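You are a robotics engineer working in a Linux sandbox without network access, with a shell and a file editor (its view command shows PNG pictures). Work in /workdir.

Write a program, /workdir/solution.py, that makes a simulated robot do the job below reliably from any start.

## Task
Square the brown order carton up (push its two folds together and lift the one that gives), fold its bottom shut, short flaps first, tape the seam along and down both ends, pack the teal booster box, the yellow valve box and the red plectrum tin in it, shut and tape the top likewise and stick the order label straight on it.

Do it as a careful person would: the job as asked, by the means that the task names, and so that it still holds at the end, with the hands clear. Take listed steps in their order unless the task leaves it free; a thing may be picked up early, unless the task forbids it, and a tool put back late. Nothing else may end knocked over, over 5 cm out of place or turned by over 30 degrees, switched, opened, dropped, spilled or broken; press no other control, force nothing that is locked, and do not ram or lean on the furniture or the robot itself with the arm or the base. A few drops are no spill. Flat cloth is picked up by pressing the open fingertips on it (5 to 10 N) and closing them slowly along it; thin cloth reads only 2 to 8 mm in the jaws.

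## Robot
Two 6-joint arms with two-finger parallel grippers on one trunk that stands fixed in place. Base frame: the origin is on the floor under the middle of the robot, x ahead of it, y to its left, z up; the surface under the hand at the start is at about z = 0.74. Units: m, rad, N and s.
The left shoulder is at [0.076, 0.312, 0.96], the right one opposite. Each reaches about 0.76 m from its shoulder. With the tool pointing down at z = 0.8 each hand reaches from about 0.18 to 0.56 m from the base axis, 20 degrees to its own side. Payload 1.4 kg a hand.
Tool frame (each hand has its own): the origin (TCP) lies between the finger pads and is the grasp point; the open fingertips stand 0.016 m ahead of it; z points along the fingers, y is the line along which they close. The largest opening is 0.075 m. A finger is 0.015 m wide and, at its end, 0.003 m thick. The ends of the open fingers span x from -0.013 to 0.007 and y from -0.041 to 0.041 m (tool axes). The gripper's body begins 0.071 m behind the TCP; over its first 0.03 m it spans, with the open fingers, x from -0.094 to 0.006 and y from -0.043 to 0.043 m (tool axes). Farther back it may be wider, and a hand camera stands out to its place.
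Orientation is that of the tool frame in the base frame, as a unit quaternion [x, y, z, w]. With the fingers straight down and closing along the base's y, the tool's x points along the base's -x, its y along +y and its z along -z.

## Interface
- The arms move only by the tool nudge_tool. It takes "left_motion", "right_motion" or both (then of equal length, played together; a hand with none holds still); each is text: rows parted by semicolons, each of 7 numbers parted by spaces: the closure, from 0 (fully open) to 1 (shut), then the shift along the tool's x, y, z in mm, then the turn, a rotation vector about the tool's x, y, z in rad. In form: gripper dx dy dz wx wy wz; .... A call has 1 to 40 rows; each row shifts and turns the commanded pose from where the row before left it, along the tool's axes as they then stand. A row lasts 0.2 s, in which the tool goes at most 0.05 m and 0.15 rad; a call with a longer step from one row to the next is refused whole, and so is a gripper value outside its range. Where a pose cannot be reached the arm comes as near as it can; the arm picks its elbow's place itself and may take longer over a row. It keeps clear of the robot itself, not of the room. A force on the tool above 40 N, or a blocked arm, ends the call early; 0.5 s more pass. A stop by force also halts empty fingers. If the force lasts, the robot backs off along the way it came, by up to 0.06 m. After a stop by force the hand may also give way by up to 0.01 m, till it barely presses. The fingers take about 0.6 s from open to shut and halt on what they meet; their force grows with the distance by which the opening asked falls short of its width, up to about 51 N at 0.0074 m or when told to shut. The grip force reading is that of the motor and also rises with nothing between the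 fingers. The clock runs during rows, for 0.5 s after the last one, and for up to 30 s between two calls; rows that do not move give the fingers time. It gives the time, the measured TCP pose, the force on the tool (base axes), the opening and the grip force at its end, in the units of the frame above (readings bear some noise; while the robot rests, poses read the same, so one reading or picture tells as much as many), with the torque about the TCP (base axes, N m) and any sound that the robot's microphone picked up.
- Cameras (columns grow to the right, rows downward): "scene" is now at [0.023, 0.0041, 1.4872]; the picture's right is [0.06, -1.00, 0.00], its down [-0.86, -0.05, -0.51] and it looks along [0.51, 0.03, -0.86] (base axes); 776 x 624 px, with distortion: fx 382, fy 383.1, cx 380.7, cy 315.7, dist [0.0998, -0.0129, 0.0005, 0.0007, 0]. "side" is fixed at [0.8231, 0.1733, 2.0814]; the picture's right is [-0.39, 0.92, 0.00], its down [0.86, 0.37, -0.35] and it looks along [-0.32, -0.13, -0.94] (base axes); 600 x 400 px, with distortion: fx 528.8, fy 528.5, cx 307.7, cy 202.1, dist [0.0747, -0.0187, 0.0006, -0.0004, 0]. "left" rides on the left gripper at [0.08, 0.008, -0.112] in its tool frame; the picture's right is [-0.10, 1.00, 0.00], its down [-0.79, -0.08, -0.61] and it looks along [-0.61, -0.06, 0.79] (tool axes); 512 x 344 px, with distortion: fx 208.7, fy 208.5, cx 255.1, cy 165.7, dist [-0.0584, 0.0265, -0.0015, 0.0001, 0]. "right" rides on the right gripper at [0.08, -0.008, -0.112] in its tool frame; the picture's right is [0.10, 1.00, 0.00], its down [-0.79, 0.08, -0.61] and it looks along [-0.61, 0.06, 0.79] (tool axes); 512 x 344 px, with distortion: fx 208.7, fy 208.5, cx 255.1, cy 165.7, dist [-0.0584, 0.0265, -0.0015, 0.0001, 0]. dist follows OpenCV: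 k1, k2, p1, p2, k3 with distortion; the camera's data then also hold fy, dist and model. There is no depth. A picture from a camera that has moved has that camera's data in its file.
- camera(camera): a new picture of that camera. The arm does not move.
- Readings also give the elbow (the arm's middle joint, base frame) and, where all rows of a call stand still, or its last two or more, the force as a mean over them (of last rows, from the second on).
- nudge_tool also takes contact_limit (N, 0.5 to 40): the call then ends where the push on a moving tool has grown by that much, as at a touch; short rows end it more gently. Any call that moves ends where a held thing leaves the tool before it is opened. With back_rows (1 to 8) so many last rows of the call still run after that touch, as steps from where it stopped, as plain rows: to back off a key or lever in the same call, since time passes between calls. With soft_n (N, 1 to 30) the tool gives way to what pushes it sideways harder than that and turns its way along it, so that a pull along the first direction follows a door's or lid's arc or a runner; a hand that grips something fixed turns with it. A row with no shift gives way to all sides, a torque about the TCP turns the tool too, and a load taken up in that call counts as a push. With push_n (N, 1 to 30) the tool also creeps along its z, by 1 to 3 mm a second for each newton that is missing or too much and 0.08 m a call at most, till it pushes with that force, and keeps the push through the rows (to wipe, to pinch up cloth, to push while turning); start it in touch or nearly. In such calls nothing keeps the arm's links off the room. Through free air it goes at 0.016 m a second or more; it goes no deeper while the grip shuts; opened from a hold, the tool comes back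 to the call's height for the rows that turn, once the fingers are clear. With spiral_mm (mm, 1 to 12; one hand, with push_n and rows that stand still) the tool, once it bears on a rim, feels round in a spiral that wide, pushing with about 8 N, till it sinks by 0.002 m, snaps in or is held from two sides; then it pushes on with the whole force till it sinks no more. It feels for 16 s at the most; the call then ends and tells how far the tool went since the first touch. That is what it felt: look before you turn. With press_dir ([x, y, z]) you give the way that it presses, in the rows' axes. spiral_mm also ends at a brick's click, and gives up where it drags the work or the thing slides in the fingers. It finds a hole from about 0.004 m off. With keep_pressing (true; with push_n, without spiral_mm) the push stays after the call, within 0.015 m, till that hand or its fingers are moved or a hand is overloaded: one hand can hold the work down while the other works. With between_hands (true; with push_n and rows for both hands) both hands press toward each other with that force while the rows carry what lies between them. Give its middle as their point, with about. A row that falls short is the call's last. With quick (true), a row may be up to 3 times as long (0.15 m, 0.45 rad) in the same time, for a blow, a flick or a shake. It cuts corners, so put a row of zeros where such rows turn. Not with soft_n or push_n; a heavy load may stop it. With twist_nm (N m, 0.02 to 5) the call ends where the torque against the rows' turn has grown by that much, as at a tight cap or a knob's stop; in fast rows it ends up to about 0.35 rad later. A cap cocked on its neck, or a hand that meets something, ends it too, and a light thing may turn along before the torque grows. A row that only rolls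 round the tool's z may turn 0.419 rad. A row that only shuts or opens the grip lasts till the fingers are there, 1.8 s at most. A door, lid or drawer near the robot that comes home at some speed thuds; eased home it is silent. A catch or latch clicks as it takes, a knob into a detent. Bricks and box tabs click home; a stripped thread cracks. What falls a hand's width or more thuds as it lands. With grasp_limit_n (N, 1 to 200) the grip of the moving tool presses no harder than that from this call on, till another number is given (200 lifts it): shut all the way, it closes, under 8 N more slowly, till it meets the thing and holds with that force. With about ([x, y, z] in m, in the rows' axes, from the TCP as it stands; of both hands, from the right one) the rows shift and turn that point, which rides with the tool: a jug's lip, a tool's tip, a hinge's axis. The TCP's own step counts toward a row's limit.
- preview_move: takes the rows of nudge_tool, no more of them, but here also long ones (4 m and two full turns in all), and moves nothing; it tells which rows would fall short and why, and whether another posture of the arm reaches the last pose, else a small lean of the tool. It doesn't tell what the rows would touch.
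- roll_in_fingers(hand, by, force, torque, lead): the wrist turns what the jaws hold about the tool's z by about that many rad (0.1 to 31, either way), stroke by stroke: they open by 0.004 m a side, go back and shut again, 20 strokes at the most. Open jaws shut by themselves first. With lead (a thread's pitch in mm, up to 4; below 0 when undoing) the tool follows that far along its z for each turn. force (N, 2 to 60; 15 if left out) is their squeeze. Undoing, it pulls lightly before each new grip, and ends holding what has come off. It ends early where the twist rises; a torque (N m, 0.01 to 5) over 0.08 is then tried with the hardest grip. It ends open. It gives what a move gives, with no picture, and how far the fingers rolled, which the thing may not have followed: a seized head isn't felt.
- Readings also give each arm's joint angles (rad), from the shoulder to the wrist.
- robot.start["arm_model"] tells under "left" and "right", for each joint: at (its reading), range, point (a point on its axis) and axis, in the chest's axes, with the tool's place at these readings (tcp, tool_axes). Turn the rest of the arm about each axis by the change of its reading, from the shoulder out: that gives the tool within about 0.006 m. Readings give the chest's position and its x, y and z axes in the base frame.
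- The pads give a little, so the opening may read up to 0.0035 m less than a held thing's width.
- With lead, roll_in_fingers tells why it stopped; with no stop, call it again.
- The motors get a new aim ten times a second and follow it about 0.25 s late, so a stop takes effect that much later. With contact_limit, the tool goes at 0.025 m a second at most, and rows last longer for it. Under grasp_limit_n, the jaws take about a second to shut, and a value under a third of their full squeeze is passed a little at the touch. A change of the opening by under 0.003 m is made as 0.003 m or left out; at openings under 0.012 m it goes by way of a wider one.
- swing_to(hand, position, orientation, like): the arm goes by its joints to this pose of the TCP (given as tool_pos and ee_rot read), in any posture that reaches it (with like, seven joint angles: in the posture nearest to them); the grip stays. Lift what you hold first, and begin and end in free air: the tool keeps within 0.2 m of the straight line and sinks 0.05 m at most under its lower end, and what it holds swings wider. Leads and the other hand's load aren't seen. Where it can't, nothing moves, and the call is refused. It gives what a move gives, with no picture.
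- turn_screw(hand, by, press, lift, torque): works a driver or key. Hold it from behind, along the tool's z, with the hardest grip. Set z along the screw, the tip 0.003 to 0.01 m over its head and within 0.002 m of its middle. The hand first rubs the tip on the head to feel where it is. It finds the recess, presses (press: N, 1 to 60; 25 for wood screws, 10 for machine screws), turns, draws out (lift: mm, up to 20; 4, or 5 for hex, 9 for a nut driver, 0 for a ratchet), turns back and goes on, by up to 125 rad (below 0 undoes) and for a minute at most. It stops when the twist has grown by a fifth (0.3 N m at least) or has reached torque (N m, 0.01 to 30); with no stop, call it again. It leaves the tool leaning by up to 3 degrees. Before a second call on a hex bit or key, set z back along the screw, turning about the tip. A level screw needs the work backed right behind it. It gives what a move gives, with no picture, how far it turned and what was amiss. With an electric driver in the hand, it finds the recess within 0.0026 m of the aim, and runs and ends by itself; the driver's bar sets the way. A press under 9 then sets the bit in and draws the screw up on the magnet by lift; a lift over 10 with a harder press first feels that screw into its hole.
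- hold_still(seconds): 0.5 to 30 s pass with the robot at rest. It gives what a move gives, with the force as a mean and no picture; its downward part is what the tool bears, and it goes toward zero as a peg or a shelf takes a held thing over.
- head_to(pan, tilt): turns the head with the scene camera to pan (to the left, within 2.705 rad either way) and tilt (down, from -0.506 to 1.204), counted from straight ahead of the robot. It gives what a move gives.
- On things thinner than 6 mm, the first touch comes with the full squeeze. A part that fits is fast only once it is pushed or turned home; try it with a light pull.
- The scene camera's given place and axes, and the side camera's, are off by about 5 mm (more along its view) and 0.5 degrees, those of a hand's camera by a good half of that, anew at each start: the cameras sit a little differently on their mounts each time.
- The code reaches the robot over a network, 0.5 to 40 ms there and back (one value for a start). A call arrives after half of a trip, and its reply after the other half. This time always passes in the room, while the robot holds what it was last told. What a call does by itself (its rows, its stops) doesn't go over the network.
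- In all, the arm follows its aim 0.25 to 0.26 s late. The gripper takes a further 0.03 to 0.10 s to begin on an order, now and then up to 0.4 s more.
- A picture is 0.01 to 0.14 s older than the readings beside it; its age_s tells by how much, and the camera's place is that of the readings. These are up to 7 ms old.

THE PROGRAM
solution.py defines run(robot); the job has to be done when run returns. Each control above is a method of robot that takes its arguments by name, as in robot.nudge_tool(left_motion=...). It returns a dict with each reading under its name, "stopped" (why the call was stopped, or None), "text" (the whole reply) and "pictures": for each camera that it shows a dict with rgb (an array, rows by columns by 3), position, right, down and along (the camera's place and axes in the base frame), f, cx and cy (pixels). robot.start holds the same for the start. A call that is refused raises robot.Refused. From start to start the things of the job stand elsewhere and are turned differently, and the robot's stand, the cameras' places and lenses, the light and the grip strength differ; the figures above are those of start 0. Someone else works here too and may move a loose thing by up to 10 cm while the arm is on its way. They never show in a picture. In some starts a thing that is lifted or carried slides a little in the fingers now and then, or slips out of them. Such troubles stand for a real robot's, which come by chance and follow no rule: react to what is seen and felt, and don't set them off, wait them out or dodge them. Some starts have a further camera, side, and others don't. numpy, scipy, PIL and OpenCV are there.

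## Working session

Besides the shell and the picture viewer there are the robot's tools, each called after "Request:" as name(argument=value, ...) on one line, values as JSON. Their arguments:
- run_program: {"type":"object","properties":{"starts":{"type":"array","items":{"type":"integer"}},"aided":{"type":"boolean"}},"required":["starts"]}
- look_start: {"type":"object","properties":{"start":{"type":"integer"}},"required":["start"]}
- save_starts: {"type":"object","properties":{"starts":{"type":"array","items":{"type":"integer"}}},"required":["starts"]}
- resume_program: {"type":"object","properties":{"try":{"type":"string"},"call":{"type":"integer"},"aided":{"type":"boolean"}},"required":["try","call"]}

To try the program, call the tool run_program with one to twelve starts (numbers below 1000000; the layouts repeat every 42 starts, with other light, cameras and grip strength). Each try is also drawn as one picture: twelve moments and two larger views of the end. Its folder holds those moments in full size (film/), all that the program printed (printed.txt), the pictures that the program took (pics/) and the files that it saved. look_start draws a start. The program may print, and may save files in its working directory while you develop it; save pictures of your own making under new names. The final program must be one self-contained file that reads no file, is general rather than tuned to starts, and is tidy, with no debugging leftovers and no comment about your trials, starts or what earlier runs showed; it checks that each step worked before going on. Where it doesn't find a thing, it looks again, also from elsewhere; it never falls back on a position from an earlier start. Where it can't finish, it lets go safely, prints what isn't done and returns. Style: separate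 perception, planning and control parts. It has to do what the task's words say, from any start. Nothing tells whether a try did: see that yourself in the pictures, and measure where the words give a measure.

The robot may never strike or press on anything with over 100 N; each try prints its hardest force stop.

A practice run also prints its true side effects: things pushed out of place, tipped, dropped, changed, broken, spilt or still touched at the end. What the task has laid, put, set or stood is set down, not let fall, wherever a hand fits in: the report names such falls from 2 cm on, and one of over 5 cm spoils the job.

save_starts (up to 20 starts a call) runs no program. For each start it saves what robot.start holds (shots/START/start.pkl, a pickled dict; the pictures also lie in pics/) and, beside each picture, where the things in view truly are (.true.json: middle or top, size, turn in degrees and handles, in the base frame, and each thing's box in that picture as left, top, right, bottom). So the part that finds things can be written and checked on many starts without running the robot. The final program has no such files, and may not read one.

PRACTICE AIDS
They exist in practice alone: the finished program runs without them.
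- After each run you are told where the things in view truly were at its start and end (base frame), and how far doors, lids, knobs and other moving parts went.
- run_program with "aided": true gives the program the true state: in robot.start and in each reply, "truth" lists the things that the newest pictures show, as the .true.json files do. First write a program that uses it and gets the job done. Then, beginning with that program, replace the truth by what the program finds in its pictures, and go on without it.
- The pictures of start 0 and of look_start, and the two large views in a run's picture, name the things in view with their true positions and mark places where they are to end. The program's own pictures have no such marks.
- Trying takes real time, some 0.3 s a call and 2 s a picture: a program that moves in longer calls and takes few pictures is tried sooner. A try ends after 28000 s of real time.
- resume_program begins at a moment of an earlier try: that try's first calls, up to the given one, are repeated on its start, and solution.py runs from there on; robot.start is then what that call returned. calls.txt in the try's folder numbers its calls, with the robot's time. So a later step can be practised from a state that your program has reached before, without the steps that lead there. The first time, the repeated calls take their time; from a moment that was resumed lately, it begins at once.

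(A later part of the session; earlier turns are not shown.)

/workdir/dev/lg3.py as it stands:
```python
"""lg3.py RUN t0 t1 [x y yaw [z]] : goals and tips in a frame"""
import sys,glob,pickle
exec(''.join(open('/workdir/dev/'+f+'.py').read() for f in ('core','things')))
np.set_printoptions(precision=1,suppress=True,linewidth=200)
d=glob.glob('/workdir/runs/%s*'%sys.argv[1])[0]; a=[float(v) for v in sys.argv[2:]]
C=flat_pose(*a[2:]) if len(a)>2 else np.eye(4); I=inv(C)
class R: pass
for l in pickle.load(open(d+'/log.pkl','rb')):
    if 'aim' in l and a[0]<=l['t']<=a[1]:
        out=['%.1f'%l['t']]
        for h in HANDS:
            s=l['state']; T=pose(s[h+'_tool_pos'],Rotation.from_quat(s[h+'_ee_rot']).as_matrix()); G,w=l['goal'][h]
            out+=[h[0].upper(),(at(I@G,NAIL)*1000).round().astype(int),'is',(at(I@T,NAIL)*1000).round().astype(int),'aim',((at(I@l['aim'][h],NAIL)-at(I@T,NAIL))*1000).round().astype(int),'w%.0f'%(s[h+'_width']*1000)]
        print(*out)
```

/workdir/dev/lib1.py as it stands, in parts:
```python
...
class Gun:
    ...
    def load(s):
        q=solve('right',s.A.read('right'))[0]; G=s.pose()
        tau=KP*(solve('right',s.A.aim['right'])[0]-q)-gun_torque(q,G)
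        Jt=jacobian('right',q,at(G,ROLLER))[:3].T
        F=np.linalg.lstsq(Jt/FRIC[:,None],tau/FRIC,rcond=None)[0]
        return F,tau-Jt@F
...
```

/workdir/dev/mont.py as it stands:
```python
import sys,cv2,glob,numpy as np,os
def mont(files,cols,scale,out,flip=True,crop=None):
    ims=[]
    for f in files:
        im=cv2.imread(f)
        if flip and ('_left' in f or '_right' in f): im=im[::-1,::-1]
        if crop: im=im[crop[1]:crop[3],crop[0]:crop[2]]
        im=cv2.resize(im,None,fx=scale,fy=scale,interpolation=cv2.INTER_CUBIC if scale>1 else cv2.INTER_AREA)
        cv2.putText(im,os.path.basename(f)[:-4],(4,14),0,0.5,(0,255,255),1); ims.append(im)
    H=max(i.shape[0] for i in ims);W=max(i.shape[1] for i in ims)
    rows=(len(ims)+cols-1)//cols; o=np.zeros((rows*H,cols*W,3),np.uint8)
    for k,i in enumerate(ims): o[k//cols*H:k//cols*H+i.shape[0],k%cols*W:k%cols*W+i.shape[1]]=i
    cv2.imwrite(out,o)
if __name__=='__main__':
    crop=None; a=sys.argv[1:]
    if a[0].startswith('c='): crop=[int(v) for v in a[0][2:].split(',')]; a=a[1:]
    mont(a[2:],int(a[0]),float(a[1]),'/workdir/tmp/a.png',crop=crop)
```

```bash
cd /workdir; cut -c1-220 runs/066_start33/printed.txt | sed -n 25,110p
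```

```text
  ! reach right -0.025 [ 0.184  0.908  0.46   1.561  0.618 -1.062] t 85.6
   look 90.0 [0.335, -0.022, 0.866] -90.0 90 lw=88
4:fold_short_flaps 90.0 real 98
   deep 103.2 miss [-3  4 -2] [-1 -5 -1] F [ 0  4 -4] [ 0 -4 -4]
   look 122.0 [0.335, -0.019, 0.866] -90.0 90 lb=98 lw=88 rb=97
5:fold_long_flaps 122.0 real 126
   width 0.0025
   look 143.0 [0.401, -0.086, 0.866] -33.0 90 lw=87
   width 0.0025
   look 160.3 [0.399, -0.079, 0.866] -32.0 90 lb=98 lw=87
   walls 168.4 miss [-1 -1 -6] [1 1 8] F [-4 -2  0] [ 4  6 -2]
   play 0.0077 0.0074
   8 172.3 L [ 1 69 15] [ 1 -2  0] [ 0 -5  0] R [ -2 -61  61] [-2  2  6] [ 0  5 -2]
   18 173.3 L [ 1 68 16] [ 1 -2  1] [ 1 -6  0] R [ -3 -55  59] [-3  1  5] [ 1  8 -3]
   30 174.4 L [ 1 68 16] [ 1 -2  1] [ 1 -6  0] R [ -2 -43  55] [-2  1  4] [ 1  7 -5]
   42 175.5 L [ 0 68 15] [ 0 -3  0] [ 1 -5  0] R [ -3 -32  46] [-3  3  3] [ 1  6 -6]
   55 176.8 L [ 0 65 15] [ 0 -5  0] [ 2 -4  0] R [ -4 -23  32] [-4  4 -1] [ 0  2 -5]
   70 178.1 L [ 0 65 15] [ 0 -5  0] [ 1 -2  0] R [ -4 -18  16] [-4  7 -4] [ 0  0 -5]
   82 179.2 L [ 0 65 14] [ 0 -6 -1] [ 1 -1  0] R [ -4 -18   2] [-4  5 -8] [ 0 -1 -5]
   90 180.2 L [ 0 66 14] [ 0 -5 -1] [1 0 1] R [ -5 -18  -1] [-5  5 -3] [  1   0 -10]
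   look 197.8 [0.395, -0.084, 0.866] -34.0 90 fb=53 lw=88
   walls 205.9 miss [-1 -2 -9] [0 0 7] F [-3 -2  1] [ 5  6 -3]
   play 0.0083 0.0061
   8 209.9 L [-2 59 52] [-2 -3 -3] [ 0 -5 -1] R [  0 -70 -14] [0 3 3] [ 0  5 -1]
   18 210.8 L [-1 51 62] [-1 -4  8] [-1 -5 -2] R [  0 -69 -15] [0 3 2] [0 3 0]
   30 211.9 L [ 0 42 54] [ 0 -2  3] [-1 -6 -5] R [  0 -69 -15] [0 3 2] [0 3 0]
   42 213.1 L [ 0 31 43] [ 0 -4  0] [-1 -5 -5] R [  0 -69 -15] [0 3 2] [0 2 0]
   55 214.2 L [-3 25 23] [ -3  -3 -10] [ 0 -4 -5] R [ -1 -68 -15] [-1  4  2] [0 1 0]
   70 215.5 L [-3 21 10] [ -3  -1 -10] [-1 -3 -5] R [  0 -68 -14] [0 4 3] [0 0 1]
   82 216.7 L [-2 21  3] [-2  0 -6] [ 0 -2 -8] R [  0 -68 -15] [0 4 2] [ 0 -2  0]
   90 217.7 L [-3 22  0] [-3  1 -1] [  0  -2 -11] R [  0 -68 -15] [0 4 2] [ 0 -3  0]
   look 235.6 [0.4, -0.082, 0.866] -34.0 90 fb=53 lw=87
  EXPECT a long flap did not stay folded
6:tape 235.6 real 243
   width 0.0218
   look 255.0 [0.4, -0.082, 0.866] -34.0 90 fb=53 lw=87
   width 0.0218
   ready 278.7 roller [-152.   -3.  -46.] lam 3 F [-0.1 -0.6 -0.6] L [ -3.  -0. -20.] []
   wall 282.1 roller [-139.   -8.  -17.] lam 3 F [6.7 0.7 2. ] L [ -3.  -0. -21.] ['rip']
   rim 284.5 roller [-111.   -8.   18.] lam 2 F [-0.   1.7  1.7] L [ -3.  -0. -20.] ['rip']
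   top 288.2 roller [-12.  -2.  12.] lam 8 F [ 0.4  0.6 -5. ] L [ -3.  -0. -20.] ['rip', 'snap']
   top end 302.4 roller [129.   7. -15.] lam 42 F [-0.6 -0.9 -0. ] L [ -2.   2. -22.] ['rip', 'snap']
   down 305.9 roller [114.   4. -49.] lam 54 F [-2.8  0.4  0.2] L [ -2.   2. -22.] ['rip', 'snap']
   cut 305.9 roller [114.   4. -49.] lam 54 F [-2.8  0.4  0.2] L [ -2.   2. -22.] ['rip', 'snap']
  ! swing_to right 320.9 (np.float64(0.045534441362673275), np.float64(2.7976010537244402))
   look 333.4 [0.444, -0.113, 0.866] -42.0 90 fb=90
   look 333.4 [0.444, -0.113, 0.866] -42.0 90 fb=90
  EXPECT the tape does not hold the flaps
7:turn_over 333.4 real 376
  ! reach left -0.899 [ 0.18   1.407  0.244  1.673  0.16  -0.685] t 333.4
  ! swing_to left 339.5 (np.float64(0.15922497164916444), np.float64(5.774765693686339))
  ! reach left -0.558 [ 0.222  1.597  0.244  1.219  0.158 -0.418] t 339.5
  ! reach left -0.499 [ 0.232  1.598  0.244  1.159  0.159 -0.358] t 341.4
   walls 343.2 [0.472, -0.139, 0.876] -32.0 94 bb=90 bt=7 fb=90 lb=97 lw=87 rb=97 miss [-66  22 -47] [ 18 -11  14] F [-9 -1 -3] [ 3  7 -2]
   play 0.0338 0.0097
  ! reach left -0.27 [ 0.271  1.608  0.244  0.919  0.169 -0.125] t 343.2
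   rise 344.7 [0.485, -0.138, 0.883] -33.0 98 bb=90 bt=16 fb=90 lb=97 lw=87 rb=97 miss [-33  25 -52] [ 27 -15  22] F [-12  -3  -4] [ 3  8 -3]
  ! reach left -0.156 [0.301 1.606 0.244 0.769 0.182 0.03 ] t 344.7
   rise 347.1 [0.477, -0.126, 0.932] -56.0 106 bb=90 bt=12 fb=90 lb=97 lw=87 rb=97 miss [  9  13 -34] [ 18 -10  22] F [-11  -1  -1] [ 4  8 -4]
   rise 348.9 [0.473, -0.121, 0.958] -75.0 116 bb=90 bt=13 fb=90 lb=97 lw=87 rb=97 miss [  7  12 -37] [14 -8 23] F [-10  -2   1] [ 5  9 -4]
  ! reach left -0.008 [ 0.28   1.281  0.49   0.949  0.172 -0.073] t 348.9
   rise 350.4 [0.472, -0.145, 0.937] -175.0 125 bb=90 bt=8 fb=90 lw=87 rb=97 miss [ 11  12 -33] [ 5 -3 12] F [-14   0  -2] [ 5  7 -2]
  ! reach left -0.0 [ 0.28   1.279  0.519  0.923  0.172 -0.073] t 352.5
   sink 353.8 [0.472, -0.145, 0.93] -177.0 123 bb=90 bt=9 fb=90 lw=87 rb=96 miss [ 10  12 -21] [ 5 -3 22] F [-14   0  -6] [ 6  8 -4]
   sink 355.2 [0.456, -0.129, 0.931] -174.0 123 bb=90 bt=9 fb=90 lw=87 rb=96 miss [ 14  13 -10] [ 1  5 36] F [-10  -4  -2] [ 7  7 -7]
   sink 357.4 [0.456, -0.113, 0.921] -131.0 120 bb=90 bt=8 fb=90 lb=97 lw=87 rb=96 miss [ 10  11 -21] [ 9  1 37] F [-14   0  -2] [ 7  9 -7]
   sink 359.2 [0.458, -0.101, 0.922] -127.0 120 bb=90 bt=8 fb=90 lb=96 lw=87 rb=95 miss [14 10 -7] [24 -1 63] F [-11  -2  -1] [  7  11 -10]
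  ! reach left -0.403 [ 0.135  1.398  0.244  1.939  0.174 -0.946] t 360.4
  ! reach left -0.4 [ 0.117  1.378  0.244  1.936  0.205 -0.918] t 362.1
   look 367.5 [0.422, -0.119, 0.853] 40.0 87 fb=90 lb=96 lw=87
FAILED 7:turn_over carton not standing
```

```bash
cd /workdir; cut -c1-200 runs/066_start21/printed.txt | head -150
```

```text
0:survey 0.0 real 0
   look 3.9 [0.385, 0.046, 0.742] -110.0 0 
   look 3.9 [0.385, 0.046, 0.742] -110.0 0 
   look 3.9 [0.385, 0.046, 0.742] -110.0 0 
1:straighten_blank 3.9 real 6
   look 3.9 [0.385, 0.046, 0.742] -110.0 0 
   look 19.9 [0.396, 0.067, 0.742] -98.0 0 
2:square_up 19.9 real 26
   rise -0.0023
   2 30.5 miss [ 2 -4  0] [4 5 3] F [-2 -9 -3] [1 9 1]
   12 31.9 miss [ 2 -7  1] [ 0  5 -1] F [ -3 -14  -3] [ 2 14  2]
   14 33.0 miss [ 1 -8  1] [0 7 0] F [ -3 -20  -3] [ 3 20  2]
   25 34.4 miss [ 2 -8  1] [0 6 4] F [ -3 -17  -3] [ 3 18 -1]
   35 35.7 miss [ 2 -7  0] [0 7 8] F [ -3 -13  -3] [ 2 14 -3]
   50 37.4 miss [ 2 -5  0] [ 2 14 16] F [ -2 -10  -3] [ 2  9 -5]
   65 39.0 miss [ 2 -5  0] [ 3 24 16] F [-2 -8 -3] [ 1  4 -4]
   80 40.6 miss [ 2 -4  0] [ 3 20 10] F [-1 -6 -3] [ 0  2 -3]
   straddle 42.0 miss [ 2 -3 -1] [ 3 17 29] F [-1 -2 -3] [ 1  3 -8]
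  ! reach left -0.012 [-0.192  0.705  1.074  1.548  1.078 -0.378] t 45.2
   left off 47.8 miss [14  5  0] [ 8 23 26] F [-1 -1 -2] [ 1  0 -9]
   over 50.5 miss [ 9  5 -1] [ 5 14  0] F [ 0 -1 -2] [ 0 -1 -5]
   look 67.5 [0.389, 0.054, 0.742] -97.0 0 lw=92
3:stand_up 67.5 real 74
   width 0.0028
   look 92.0 [0.304, 0.075, 0.866] -92.0 90 lw=88
4:fold_short_flaps 92.0 real 95
  ! reach left -0.039 [-0.035  0.252  1.374  1.575  0.875 -1.662] t 92.0
   deep 103.1 miss [1 3 0] [-2 -5 -3] F [ 0  4 -5] [ 0 -4 -3]
  ! reach left -0.039 [-0.035  0.252  1.374  1.575  0.875 -1.662] t 114.0
  ! reach left -0.018 [-0.07   0.221  1.404  1.554  0.911 -1.574] t 115.2
   look 120.0 [0.303, 0.079, 0.866] -91.0 90 lb=97 lw=88
  EXPECT a short flap did not stay folded
5:fold_long_flaps 120.0 real 121
   width 0.0024
   look 139.7 [0.347, -0.012, 0.866] -36.0 90 bb=-7 lb=97 lw=87
   walls 148.0 miss [2 2 7] [-3  2  6] F [-3 -5 -1] [ 6  7 -2]
   play 0.0032 0.0054
   8 151.9 L [-4 72 11] [-4 -3 -4] [ 0 -5  0] R [ -1 -63  63] [-1  2  8] [ 0  8 -2]
   18 152.9 L [-5 71 11] [-5 -4 -4] [ 0 -6  0] R [ -1 -58  61] [-1  1  6] [ 0  8 -3]
   30 154.1 L [-5 71 11] [-5 -4 -4] [ 0 -6  1] R [ -1 -47  56] [-1  1  5] [ 0  6 -4]
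   42 155.3 L [-5 70 11] [-5 -6 -4] [ 0 -5  1] R [ -2 -35  47] [-2  4  4] [ 0  3 -4]
   55 156.4 L [-5 69 10] [-5 -7 -5] [ 0 -3  1] R [ -2 -26  34] [-2  6  1] [ 0  2 -5]
   70 157.8 L [-5 68 10] [-5 -7 -5] [ 0 -2  1] R [ -3 -21  17] [-3  7 -3] [ 0  0 -5]
   82 158.9 L [-5 67 11] [-5 -8 -4] [-1  0  1] R [ -3 -20   1] [-3  7 -8] [ 0 -1 -5]
   90 159.9 L [-5 67 11] [-5 -8 -4] [0 1 1] R [ -3 -20  -1] [-3  7 -3] [ 0  0 -9]
   look 177.5 [0.333, -0.031, 0.866] -35.0 90 bb=-4 lb=97 lw=87
   walls 186.0 miss [2 2 5] [-8  5  3] F [-3 -5 -1] [ 5  4 -1]
   play 0.0037 0.006
   8 190.1 L [-2 65 53] [-2 -2 -2] [ 1 -5 -1] R [ -8 -70 -14] [-8  2  3] [1 3 0]
   18 191.1 L [ 0 58 60] [ 0 -1  5] [-1 -6 -2] R [ -7 -70 -14] [-7  2  3] [1 4 0]
   30 192.4 L [ 0 48 54] [0 0 3] [ 0 -7 -4] R [ -7 -70 -14] [-7  2  3] [1 4 0]
   42 193.8 L [ 1 37 41] [ 1 -2 -2] [-1 -5 -4] R [ -6 -70 -14] [-6  2  3] [1 4 0]
   55 194.9 L [-1 27 26] [-1 -4 -7] [-1 -4 -5] R [ -7 -70 -14] [-7  2  3] [1 2 0]
   70 196.3 L [-1 21 10] [ -1  -4 -10] [-1 -2 -4] R [ -6 -70 -14] [-6  2  3] [1 1 0]
   82 197.4 L [-1 21  2] [-1 -2 -7] [-1 -1 -7] R [ -5 -71 -14] [-5  2  3] [1 0 0]
   90 198.4 L [-1 22  1] [-1 -1 -1] [  0  -1 -11] R [ -5 -71 -14] [-5  2  3] [ 1 -1  0]
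   look 216.2 [0.34, -0.033, 0.866] -37.0 90 bb=53 lb=97 lw=92
  EXPECT a long flap did not stay folded
6:tape 216.2 real 223
   width 0.0218
   look 235.1 [0.34, -0.033, 0.866] -37.0 90 bb=53 lb=97 lw=92
   width 0.0218
   ready 258.5 roller [-148.    1.  -51.] lam 2 F [-0.1 -1.1 -0.2] L [ -3.   0. -21.] []
   wall 262.0 roller [-128.  -12.  -12.] lam 2 F [6.  1.  2.1] L [ -3.   0. -21.] ['rip']
   rim 264.4 roller [-109.   -8.   21.] lam 2 F [-0.4  1.7  1.7] L [ -3.   0. -21.] ['rip']
   top 268.1 roller [-15.   1.  11.] lam 8 F [ 0.4 -0.3 -5.5] L [ -3.   0. -21.] ['rip']
   top end 282.4 roller [131.   0. -13.] lam 41 F [-0.1  0.1  1.2] L [ -1.   0. -20.] ['rip']
   down 286.1 roller [116.   4. -46.] lam 52 F [-4.2 -1.5 -0.1] L [ -1.   0. -20.] ['rip']
   cut 287.8 roller [113.   0. -48.] lam 44 F [-3.2 -0.3 -0.5] L [ -1.   0. -20.] ['rip', 'snap']
  ! swing_to right 305.0 (np.float64(0.032508849571924854), np.float64(1.7891723204059966))
   look 317.5 [0.354, 0.008, 0.866] -38.0 90 lb=97 lw=92
   look 317.5 [0.354, 0.008, 0.866] -38.0 90 lb=97 lw=92
  EXPECT the tape does not hold the flaps
7:turn_over 317.5 real 356
  ! reach left -0.4 [-0.011  1.287  0.244  1.936  0.444 -0.938] t 317.5
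  ! swing_to left 323.4 (np.float64(0.07984008894206941), np.float64(13.285197682164773))
   walls 327.1 [0.355, 0.008, 0.866] -35.0 90 bb=90 fb=90 lb=97 lw=92 rb=97 miss [ 8  0 -6] [ 4 -1 12] F [-4 -3  0] [ 5  8 -4]
   play 0.0013 0.0082
   rise 328.1 [0.357, 0.01, 0.866] -34.0 88 bb=90 fb=90 lb=97 lw=92 rb=97 miss [ 8  0 -2] [ 6  0 12] F [-4 -3  0] [ 5  8 -3]
   rise 330.3 [0.324, 0.038, 0.911] -33.0 95 bb=90 fb=90 lb=97 lw=92 rb=97 miss [  3   0 -10] [3 1 7] F [-3 -3  1] [ 3  4 -1]
   rise 332.2 [0.301, 0.049, 0.922] -31.0 94 bb=90 fb=90 lb=97 lw=92 rb=97 miss [  1  -1 -11] [ 1 -1  3] F [-3 -2  1] [ 4  6 -1]
   rise 333.8 [0.332, 0.027, 0.865] 139.0 92 bb=90 fb=90 ft=4 lb=95 rb=95 miss [  2   2 -11] [ 1  3 11] F [-2 -4  1] [ 3  3 -1]
   sink 337.3 [0.327, 0.031, 0.863] 139.0 93 bb=90 fb=90 ft=4 lb=95 rb=95 miss [ 2  1 -4] [1 2 7] F [-2 -5  0] [3 4 0]
   sink 338.7 [0.35, 0.018, 0.827] 146.0 87 bb=90 fb=90 ft=5 lb=94 rb=95 miss [  1   0 -10] [ 3 -1  3] F [-2 -3  1] [ 4  6 -1]
   sink 340.5 [0.323, 0.036, 0.802] 145.0 89 bb=90 fb=90 ft=5 lb=94 rb=94 miss [  1  -1 -13] [2 0 4] F [-3 -2  1] [3 5 0]
   sink 342.0 [0.314, 0.039, 0.793] 145.0 90 bb=90 fb=90 ft=6 lb=94 rb=94 miss [ 4 -5 -3] [ 6 -5 13] F [-2 -1  0] [11 19 -6]
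  ! reach left -0.26 [-0.148  0.907  1.006  1.796  0.503 -1.21 ] t 343.2
  ! reach left -0.23 [-0.175  0.845  1.053  1.766  0.557 -1.149] t 344.6
   look 349.4 [0.315, 0.039, 0.792] 146.0 90 
8:pack 349.4 real 404
   width 0.0024
   look 366.3 [0.322, 0.018, 0.792] 156.0 90 
   width 0.0024
   look 382.8 [0.321, 0.014, 0.792] 156.0 90 
   width 0.0024
   look 399.5 [0.32, 0.013, 0.792] 156.0 90 
   look 399.5 [0.32, 0.013, 0.792] 156.0 90 
   teal booster box width 0.0 tilt 0
   down 419.1 miss [ 6 -7  7] [ 4  0 13] F [ 0  1 -4] [ 1 -2 -7]
      order label [297. -56.  75.] -85 0 [0.814, 0.816]
   look 426.9 [0.32, 0.013, 0.792] 156.0 90 
   look 426.9 [0.32, 0.013, 0.792] 156.0 90 
   yellow valve box width 0.0406 tilt 0
   down 449.4 miss [ 3 -7  8] [ 4  0 14] F [ 0  0 -4] [ 1 -2 -8]
      yellow valve box [-37. -55.  27.] 15 91 [0.744, 0.791]
      order label [297. -56.  75.] -85 0 [0.814, 0.816]
   look 457.3 [0.318, 0.005, 0.792] 159.0 90 
   look 457.3 [0.318, 0.005, 0.792] 159.0 90 
   red plectrum tin width 0.0518 tilt 25
   down 478.3 miss [ 1 -8  8] [ 4  0 14] F [ 2 -1 -5] [ 1 -2 -8]
      yellow valve box [-24. -60.  27.] 18 91 [0.744, 0.791]
      red plectrum tin [ 74. -33.  18.] 4 0 [0.747, 0.769]
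      order label [300. -63.  75.] -88 0 [0.814, 0.816]
   look 486.2 [0.324, -0.016, 0.792] 167.0 90 bt=6
9:fold_short_flaps 486.2 real 556
   width 0.0024
   look 508.5 [0.294, 0.059, 0.792] 97.0 90 
   width 0.0024
   look 527.9 [0.299, 0.053, 0.792] 96.0 90 
   width 0.0024
   look 546.8 [0.298, 0.052, 0.792] 96.0 90 
   deep 560.7 miss [-7  5  9] [  4 -25   2] F [  2   0 -16] [  1   2 -10]
   look 580.0 [0.302, -0.013, 0.792] 98.0 90 
  EXPECT a short flap did not stay folded
10:fold_long_flaps 580.0 real 654
   width 0.0024
   look 598.3 [0.345, -0.017, 0.792] 144.0 90 bt=6
   walls 607.9 miss [10  0  8] [12 -2 23] F [-2 -5 -4] [ 5 12 -2]
   play 0.0002 0.011
   8 612.2 L [ 2 61 22] [  2 -17   7] [ 3  1 -3] R [ 10 -43  85] [10 17 31] [-1 -3  2]
   18 613.3 L [ 1 60 22] [  1 -18   7] [ 3  1 -3] R [  8 -53  73] [ 8 14 19] [-1 -6  3]
   30 614.5 L [ 1 59 22] [  1 -19   7] [ 3  1 -3] R [  7 -43  66] [ 7 14 15] [-1 -4  2]
   42 615.6 L [ 1 60 25] [  1 -19  10] [ 4  2 -4] R [  8 -36  58] [ 8 12 14] [ 0  7 -4]
   55 617.0 L [ 2 60 25] [  2 -18  10] [ 4  2 -4] R [  8 -30  45] [ 8 10 12] [ 0  9 -9]
   70 618.3 L [ 3 62 23] [  3 -16   8] [ 3  3 -3] R [  6 -32  22] [6 2 2] [  0   6 -10]
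   82 619.5 L [ 4 64 22] [  4 -14   7] [ 3  4 -3] R [  7 -34   8] [ 7 -4 -1] [  0   5 -11]
   90 620.4 L [ 4 65 22] [  4 -14   7] [ 3  5 -3] R [  7 -32   7] [ 7 -4  6] [  0   7 -17]
   look 639.9 [0.337, -0.027, 0.792] 145.0 90 bt=8
   walls 649.2 miss [13 -1  9] [12 -2 20] F [-1 -6 -4] [ 5 11 -2]
   play -0.0008 0.0117
   8 653.1 L [ 6 69 64] [ 6 -3  9] [ 3 -3 -3] R [ 15 -52   1] [15 14 18] [-1  6  1]
   18 654.1 L [ 8 72 59] [ 8 -4  4] [-1 -4 -3] R [ 18 -49   1] [18 18 18] [-1  5  2]
   30 655.3 L [ 9 68 56] [9 0 5] [ 1 -5 -4] R [ 18 -49   1] [18 18 18] [-1  4  2]
   42 656.5 L [ 2 55 40] [ 2 -3 -3] [ 2 -4 -5] R [ 18 -49   2] [18 18 19] [-1  4  1]
   55 657.7 L [ 1 47 30] [ 1 -4 -3] [ 1 -4 -6] R [ 18 -49   2] [18 18 19] [-1  3  1]
   70 659.0 L [ 2 39 15] [ 2 -6 -5] [ 1 -2 -7] R [ 17 -49   2] [17 18 19] [-1  1  1]
   82 660.2 L [ 3 38  3] [ 3 -6 -6] [ 1 -1 -8] R [ 17 -49   2] [17 18 19] [-1  0  1]
   90 661.1 L [ 2 38 -6] [ 2 -5 -8] [  0   0 -10] R [ 17 -49   2] [17 18 19] [-1  0  1]
   look 680.3 [0.355, -0.01, 0.792] 151.0 90 bt=57
  EXPECT a long flap did not stay folded
```

View /workdir/runs/066_start21/film.png

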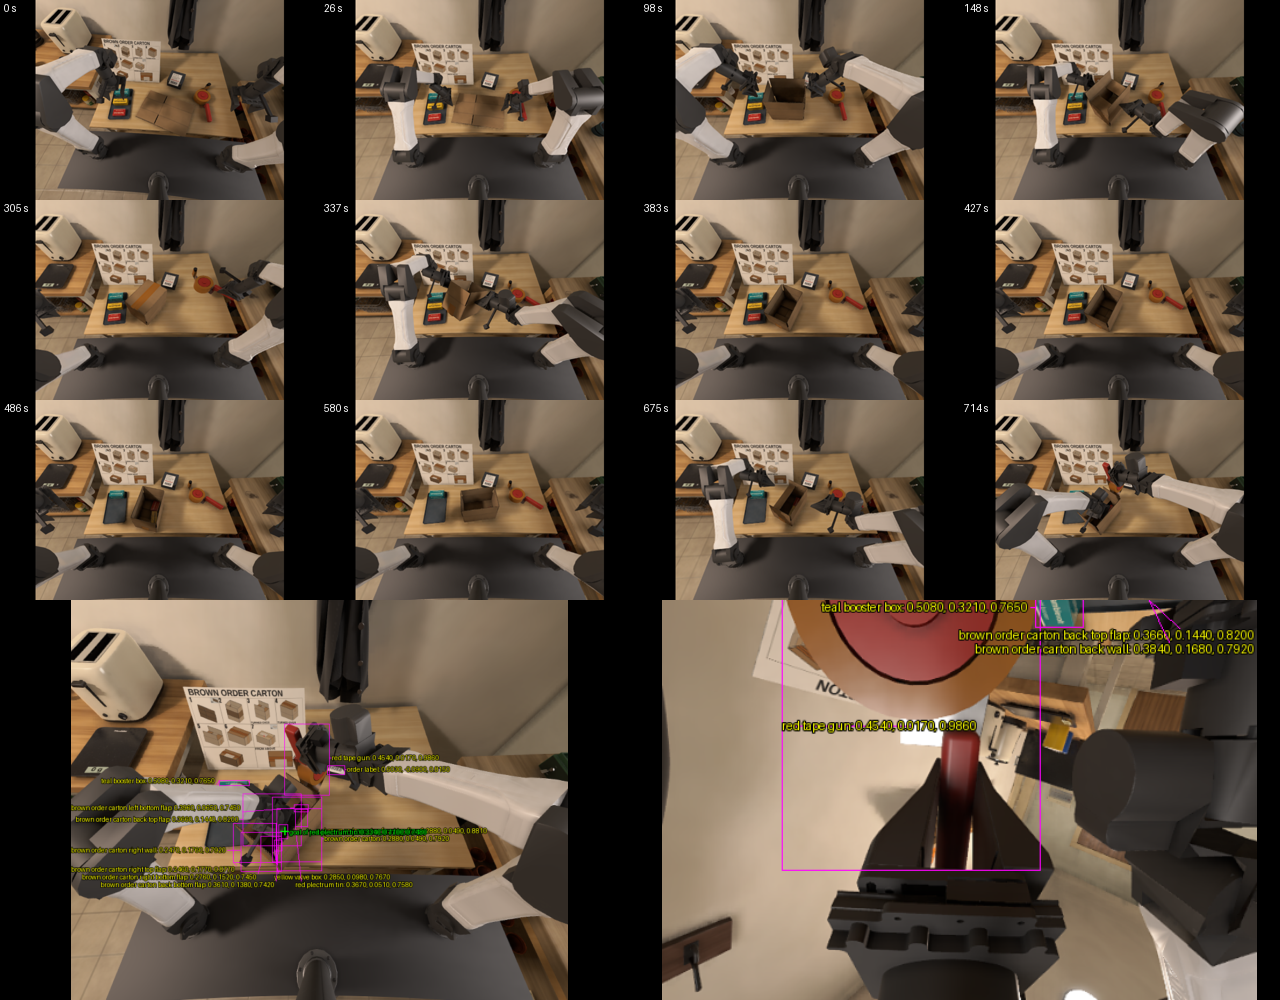

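```bash
cd /workdir; ls runs/066_start21 runs/066_start21/pics runs/066_start21/film | tr '\n' ' '; head -c 1500 runs/066_start21/calls.txt
```

```text
runs/066_start21: calls.txt film film.png log.pkl pics printed.txt solution.py  runs/066_start21/film: 00_0s.png 01_26s.png 02_98s.png 03_148s.png 04_305s.png 05_337s.png 06_383s.png 07_427s.png 08_486s.png 09_580s.png 10_675s.png 11_714s.png  runs/066_start21/pics: 000_left.json 000_left.png 000_right.json 000_right.png 000_scene.json 000_scene.png 000_side.json 000_side.png 003_scene.json 003_scene.png 004_scene.json 004_scene.png 005_scene.json 005_scene.png 006_scene.json 006_scene.png 015_scene.json 015_scene.png 045_scene.json 045_scene.png 057_scene.json 057_scene.png 070_scene.json 070_scene.png 080_scene.json 080_scene.png 100_scene.json 100_scene.png 119_scene.json 119_scene.png 131_scene.json 131_scene.png 164_scene.json 164_scene.png 165_scene.json 165_scene.png 170_scene.json 170_scene.png 172_scene.json 172_scene.png 174_scene.json 174_scene.png 176_scene.json 176_scene.png 178_scene.json 178_scene.png 181_scene.json 181_scene.png 183_scene.json 183_scene.png 185_scene.json 185_scene.png 187_scene.json 187_scene.png 191_scene.json 191_scene.png 199_scene.json 199_scene.png 207_scene.json 207_scene.png 215_scene.json 215_scene.png 216_scene.json 216_scene.png 228_left.json 228_left.png 230_scene.json 230_scene.png 231_scene.json 231_scene.png 243_left.json 243_left.png 245_scene.json 245_scene.png 246_scene.json 246_scene.png 258_left.json 258_left.png 260_scene.json 260_scene.png 268_scene.json 268_scene.png 276_scene.json 276_scene.png 284_scene.json 284_scene.png 294_scene.json 294_scene.png 302_scene.json 302_scene.png 320_scene.json 320_scene.png 338_scene.json 338_scene.png 1 1.1 s head_to
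2 3.9 s nudge_tool
3 4.0 s camera
4 4.0 s camera
5 4.1 s camera
6 4.3 s camera
7 9.3 s nudge_tool
8 10.4 s nudge_tool
9 11.6 s nudge_tool
10 14.9 s nudge_tool
11 16.7 s nudge_tool
12 19.9 s nudge_tool
13 19.9 s camera
14 24.9 s nudge_tool
15 26.3 s nudge_tool
16 27.6 s nudge_tool
17 29.2 s nudge_tool
18 30.5 s nudge_tool
19 31.9 s nudge_tool
20 33.0 s nudge_tool
21 34.4 s nudge_tool
22 35.7 s nudge_tool
23 37.4 s nudge_tool
24 39.0 s nudge_tool
25 40.6 s nudge_tool
26 42.0 s nudge_tool
27 42.9 s nudge_tool
28 44.1 s nudge_tool
29 45.2 s nudge_tool
30 47.8 s nudge_tool
31 50.5 s nudge_tool
32 60.1 s hold_still
33 63.0 s nudge_tool
34 64.4 s nudge_tool
35 67.5 s nudge_tool
36 67.6 s camera
37 73.4 s nudge_tool
38 75.8 s nudge_tool
39 77.6 s nudge_tool
40 82.1 s nudge_tool
41 83.3 s nudge_tool
42 84.2 s nudge_tool
43 86.0 s nudge_tool
44 92.0 s nudge_tool
45 92.0 s camera
46 96.8 s nudge_tool
47 97.8 s nudge_tool
48 99.9 s nudge_tool
49 103.1 s nudge_tool
50 111.6 s hold_still
51 114.0 s nudge_tool
52 115.2 s nudge_tool
53 120.0 s nudge_tool
54 120.0 s camera
55 126.4 s nudge_tool
56 128.2 s nudge_tool
57 129.3 s nudge_tool
58 133.3 s nudge_tool
59 134.2 s nudge_tool
60 135.3 s nudge_tool
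61 139.7 s nudge_tool
62 139.7 s camera
63 144.4 s nudge_tool
64 146.2 s nudge_tool
65 148.0 s nudge_tool
66 150.8 s nudge_tool
67 151.9 s nudge_tool
68 152.9 s nudge_tool
69 154.1 s nudge_tool
70 155.3 s nudge_tool
71 156.4 s nudge_tool
72 157.8 s nudge_tool
73 158.9 s nudge_to
```

```bash
cd /workdir; python3 dev/lg3.py 066_start21 255 320; echo; python3 dev/lg3.py 066_start33 275 335; python3 - <<'E'
import pickle
for r in ('21','33'):
    L=pickle.load(open('runs/066_start%s/log.pkl'%r,'rb'))
    for l in L:
        if 'aim' in l:
            t=l['state']['text']
            import re
            m=re.search(r'heard:.*',t)
            if m: print(r,l['t'],m.group(0)[:150])
E
```

```text
255.8 L [346  58 919] is [335  66 919] aim [-39  35 -57] w64 R [ 425 -125 1135] is [ 422 -125 1136] aim [ 4  5 43] w22
258.5 L [346  58 919] is [336  67 919] aim [-40  34 -58] w64 R [ 541  -62 1072] is [ 537  -62 1068] aim [11  9 49] w22
260.5 L [346  58 919] is [336  67 919] aim [-40  34 -58] w64 R [ 520  -46 1072] is [ 522  -48 1068] aim [-41  34  23] w22
262.0 L [346  58 919] is [336  67 919] aim [-40  34 -58] w64 R [ 520  -46 1102] is [ 523  -45 1108] aim [-42  32  39] w22
264.4 L [346  58 919] is [336  67 919] aim [-40  34 -58] w64 R [ 512  -40 1142] is [ 509  -34 1140] aim [-2  0 63] w22
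268.1 L [346  58 919] is [339  68 920] aim [-42  33 -58] w64 R [ 418   31 1140] is [ 414   33 1132] aim [-7 -1 -9] w22
269.9 L [346  58 944] is [344  62 940] aim [ 3 -5 15] w65 R [ 418   31 1140] is [ 414   33 1132] aim [-7 -1 -9] w22
272.9 L [424  78 949] is [420  81 940] aim [ 5 -4 10] w0 R [ 418   31 1140] is [ 414   33 1132] aim [-7 -1 -9] w22
275.2 L [424  78 919] is [412  81 917] aim [-31  38 -69] w0 R [ 418   31 1140] is [ 414   33 1132] aim [-7 -1 -9] w22
282.4 L [424  78 919] is [412  80 916] aim [-31  39 -69] w0 R [ 219  181 1103] is [ 207  187 1077] aim [ 5  4 36] w22
286.1 L [424  78 919] is [412  80 916] aim [-31  39 -69] w0 R [ 190  203 1020] is [ 196  196 1021] aim [ 16 -17   2] w22
287.8 L [424  78 919] is [412  80 916] aim [-31  39 -69] w0 R [ 212  186 1042] is [ 217  182 1037] aim [ 19 -21  21] w22
290.6 L [424  78 919] is [412  80 916] aim [-31  39 -69] w0 R [ 236  168 1171] is [ 229  176 1115] aim [ 10 -10  96] w22
293.9 L [472 142 989] is [471 145 982] aim [ 2 -4  7] w0 R [ 236  168 1171] is [ 229  176 1115] aim [  9 -10  95] w22
296.3 L [472 142 989] is [467 146 982] aim [ 6 -4  8] w0 R [ 336  -32 1181] is [ 330  -33 1148] aim [ 6 -2 71] w22
305.0 L [ 235  447 1006] is [ 232  451 1007] aim [ 1 -1  0] w0 R [ 441 -379  930] is [ 436 -380  898] aim [18  7 50] w22
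307.9 L [ 235  447 1006] is [ 232  451 1007] aim [ 1 -1  0] w0 R [ 441 -379  778] is [ 436 -382  774] aim [17  9 12] w22
309.3 L [ 235  447 1006] is [ 232  451 1007] aim [ 1 -1  0] w0 R [ 441 -379  753] is [ 443 -383  757] aim [10 10  4] w22
310.2 L [ 235  447 1006] is [ 232  451 1007] aim [ 1 -1  0] w0 R [ 441 -379  753] is [ 443 -382  756] aim [ -5   4 -10] w22
311.2 L [ 235  447 1006] is [ 232  451 1006] aim [ 1 -1  1] w0 R [ 441 -379  753] is [ 442 -382  754] aim [-5  4 -8] w60
312.5 L [ 235  447 1006] is [ 232  451 1006] aim [ 1 -1  1] w0 R [ 441 -379  853] is [ 446 -382  855] aim [0 2 8] w60
317.5 L [ 235  447 1006] is [ 232  451 1006] aim [ 2 -1  1] w0 R [ 235 -447 1006] is [ 235 -447 1008] aim [-8  2 -3] w60

275.9 L [401  10 919] is [392  15 922] aim [-42  38 -72] w64 R [ 490 -169 1135] is [ 489 -169 1133] aim [ 1  5 44] w22
278.7 L [401  10 919] is [392  15 921] aim [-41  38 -72] w64 R [ 602 -100 1072] is [ 599 -100 1073] aim [13  5 40] w22
280.6 L [401  10 919] is [392  15 922] aim [-41  38 -72] w64 R [ 581  -86 1072] is [ 589  -93 1066] aim [-51  41  20] w22
282.1 L [401  10 919] is [392  15 922] aim [-41  38 -72] w64 R [ 581  -86 1102] is [ 589  -91 1103] aim [-52  40  37] w22
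284.5 L [401  10 919] is [392  15 922] aim [-42  38 -72] w64 R [ 572  -80 1142] is [ 569  -74 1138] aim [-5  1 62] w22
288.2 L [401  10 919] is [392  15 922] aim [-42  38 -72] w64 R [ 474  -14 1140] is [ 469  -10 1133] aim [ -6  -1 -10] w22
289.7 L [401  10 944] is [396  14 928] aim [ 7 -5 28] w65 R [ 474  -14 1140] is [ 470  -11 1134] aim [ -7  -1 -10] w22
292.7 L [478  33 949] is [469  49 925] aim [ 10 -16  24] w0 R [ 474  -14 1140] is [ 467   -9 1133] aim [ -4  -2 -10] w22
295.0 L [478  33 919] is [464  50 911] aim [-35  28 -80] w0 R [ 474  -14 1140] is [ 467  -10 1133] aim [ -4  -2 -10] w22
302.4 L [478  33 919] is [464  50 911] aim [-34  29 -80] w0 R [ 268  125 1103] is [ 256  129 1074] aim [ 6  3 25] w22
305.9 L [478  33 919] is [464  49 911] aim [-34  29 -80] w0 R [ 238  146 1020] is [ 243  139 1015] aim [ 16 -16  12] w22
308.8 L [478  33 919] is [464  49 911] aim [-34  29 -80] w0 R [ 285  114 1171] is [ 275  120 1095] aim [ 14  -4 114] w22
312.2 L [522  99 989] is [517 109 955] aim [ 6 -9 34] w0 R [ 285  114 1171] is [ 275  120 1095] aim [ 14  -3 114] w22
314.5 L [522  99 989] is [513 110 955] aim [ 10 -10  34] w0 R [ 396  -81 1181] is [ 385  -82 1130] aim [12  1 99] w22
320.9 L [ 235  447 1006] is [ 229  454 1009] aim [ 4 -4 -2] w0 R [ 485 -446  930] is [ 480 -446  885] aim [15  0 62] w22
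323.9 L [ 235  447 1006] is [ 229  454 1009] aim [ 4 -4 -2] w0 R [ 485 -446  778] is [ 480 -452  778] aim [17 11 10] w22
325.3 L [ 235  447 1006] is [ 229  454 1009] aim [ 4 -4 -2] w0 R [ 485 -446  753] is [ 488 -453  759] aim [10 12  4] w22
326.2 L [ 235  447 1006] is [ 229  454 1009] aim [ 4 -4 -2] w0 R [ 485 -446  753] is [ 488 -452  755] aim [ -6   8 -10] w22
327.1 L [ 235  447 1006] is [ 229  454 1009] aim [ 4 -4 -2] w0 R [ 485 -446  753] is [ 488 -452  755] aim [ -7   7 -10] w60
328.4 L [ 235  447 1006] is [ 229  454 1009] aim [ 4 -4 -2] w0 R [ 485 -446  853] is [ 488 -450  851] aim [ 0  2 13] w60
333.4 L [ 235  447 1006] is [ 229  454 1009] aim [ 5 -4 -2] w0 R [ 235 -447 1006] is [ 234 -446 1010] aim [-7  1 -4] w60
21 260.5 heard: rip
21 262.0 heard: rip
21 268.1 heard: rip, rip
21 282.4 heard: rip, rip, rip
21 287.8 heard: snap
33 280.6 heard: rip
33 282.1 heard: rip
33 288.2 heard: snap, rip, rip, rip
33 292.7 heard: rip, rip
33 302.4 heard: rip, snap
```

```bash
cd /workdir; python3 dev/mont.py c=200,180,620,440 2 1.6 runs/066_start21/pics/131_scene.png runs/066_start21/pics/164_scene.png $(ls runs/066_start33/pics/*scene.png | sed -n '13p;15p'); ls runs/066_start33/pics/*scene.png | tr '\n' ' '
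```

```text
runs/066_start33/pics/000_scene.png runs/066_start33/pics/003_scene.png runs/066_start33/pics/004_scene.png runs/066_start33/pics/005_scene.png runs/066_start33/pics/006_scene.png runs/066_start33/pics/016_scene.png runs/066_start33/pics/046_scene.png runs/066_start33/pics/058_scene.png runs/066_start33/pics/071_scene.png runs/066_start33/pics/081_scene.png runs/066_start33/pics/091_scene.png runs/066_start33/pics/110_scene.png runs/066_start33/pics/129_scene.png runs/066_start33/pics/141_scene.png runs/066_start33/pics/173_scene.png runs/066_start33/pics/174_scene.png runs/066_start33/pics/179_scene.png runs/066_start33/pics/181_scene.png runs/066_start33/pics/183_scene.png runs/066_start33/pics/185_scene.png runs/066_start33/pics/187_scene.png runs/066_start33/pics/190_scene.png runs/066_start33/pics/192_scene.png runs/066_start33/pics/194_scene.png runs/066_start33/pics/196_scene.png runs/066_start33/pics/200_scene.png 
```

View /workdir/tmp/a.png

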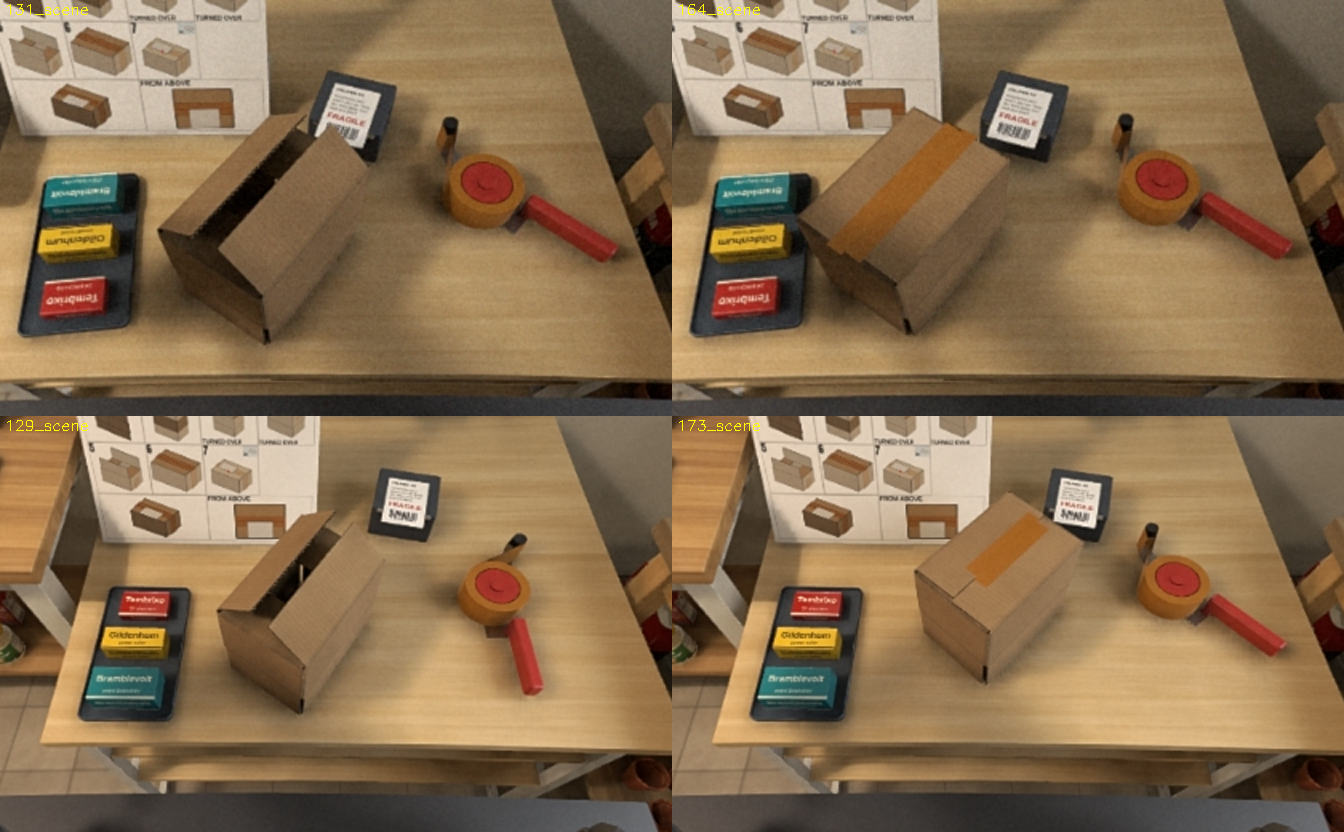

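```bash
cd /workdir; python3 dev/mont.py c=250,230,450,410 3 2.6 runs/066_start21/pics/{164,176,178,181,191,260}_scene.png; cp tmp/a.png tmp/b.png;  python3 dev/mont.py c=300,210,520,400 3 2.4 runs/066_start33/pics/{173,185,187,190,196,200}_scene.png
```

```text
(no output)
```

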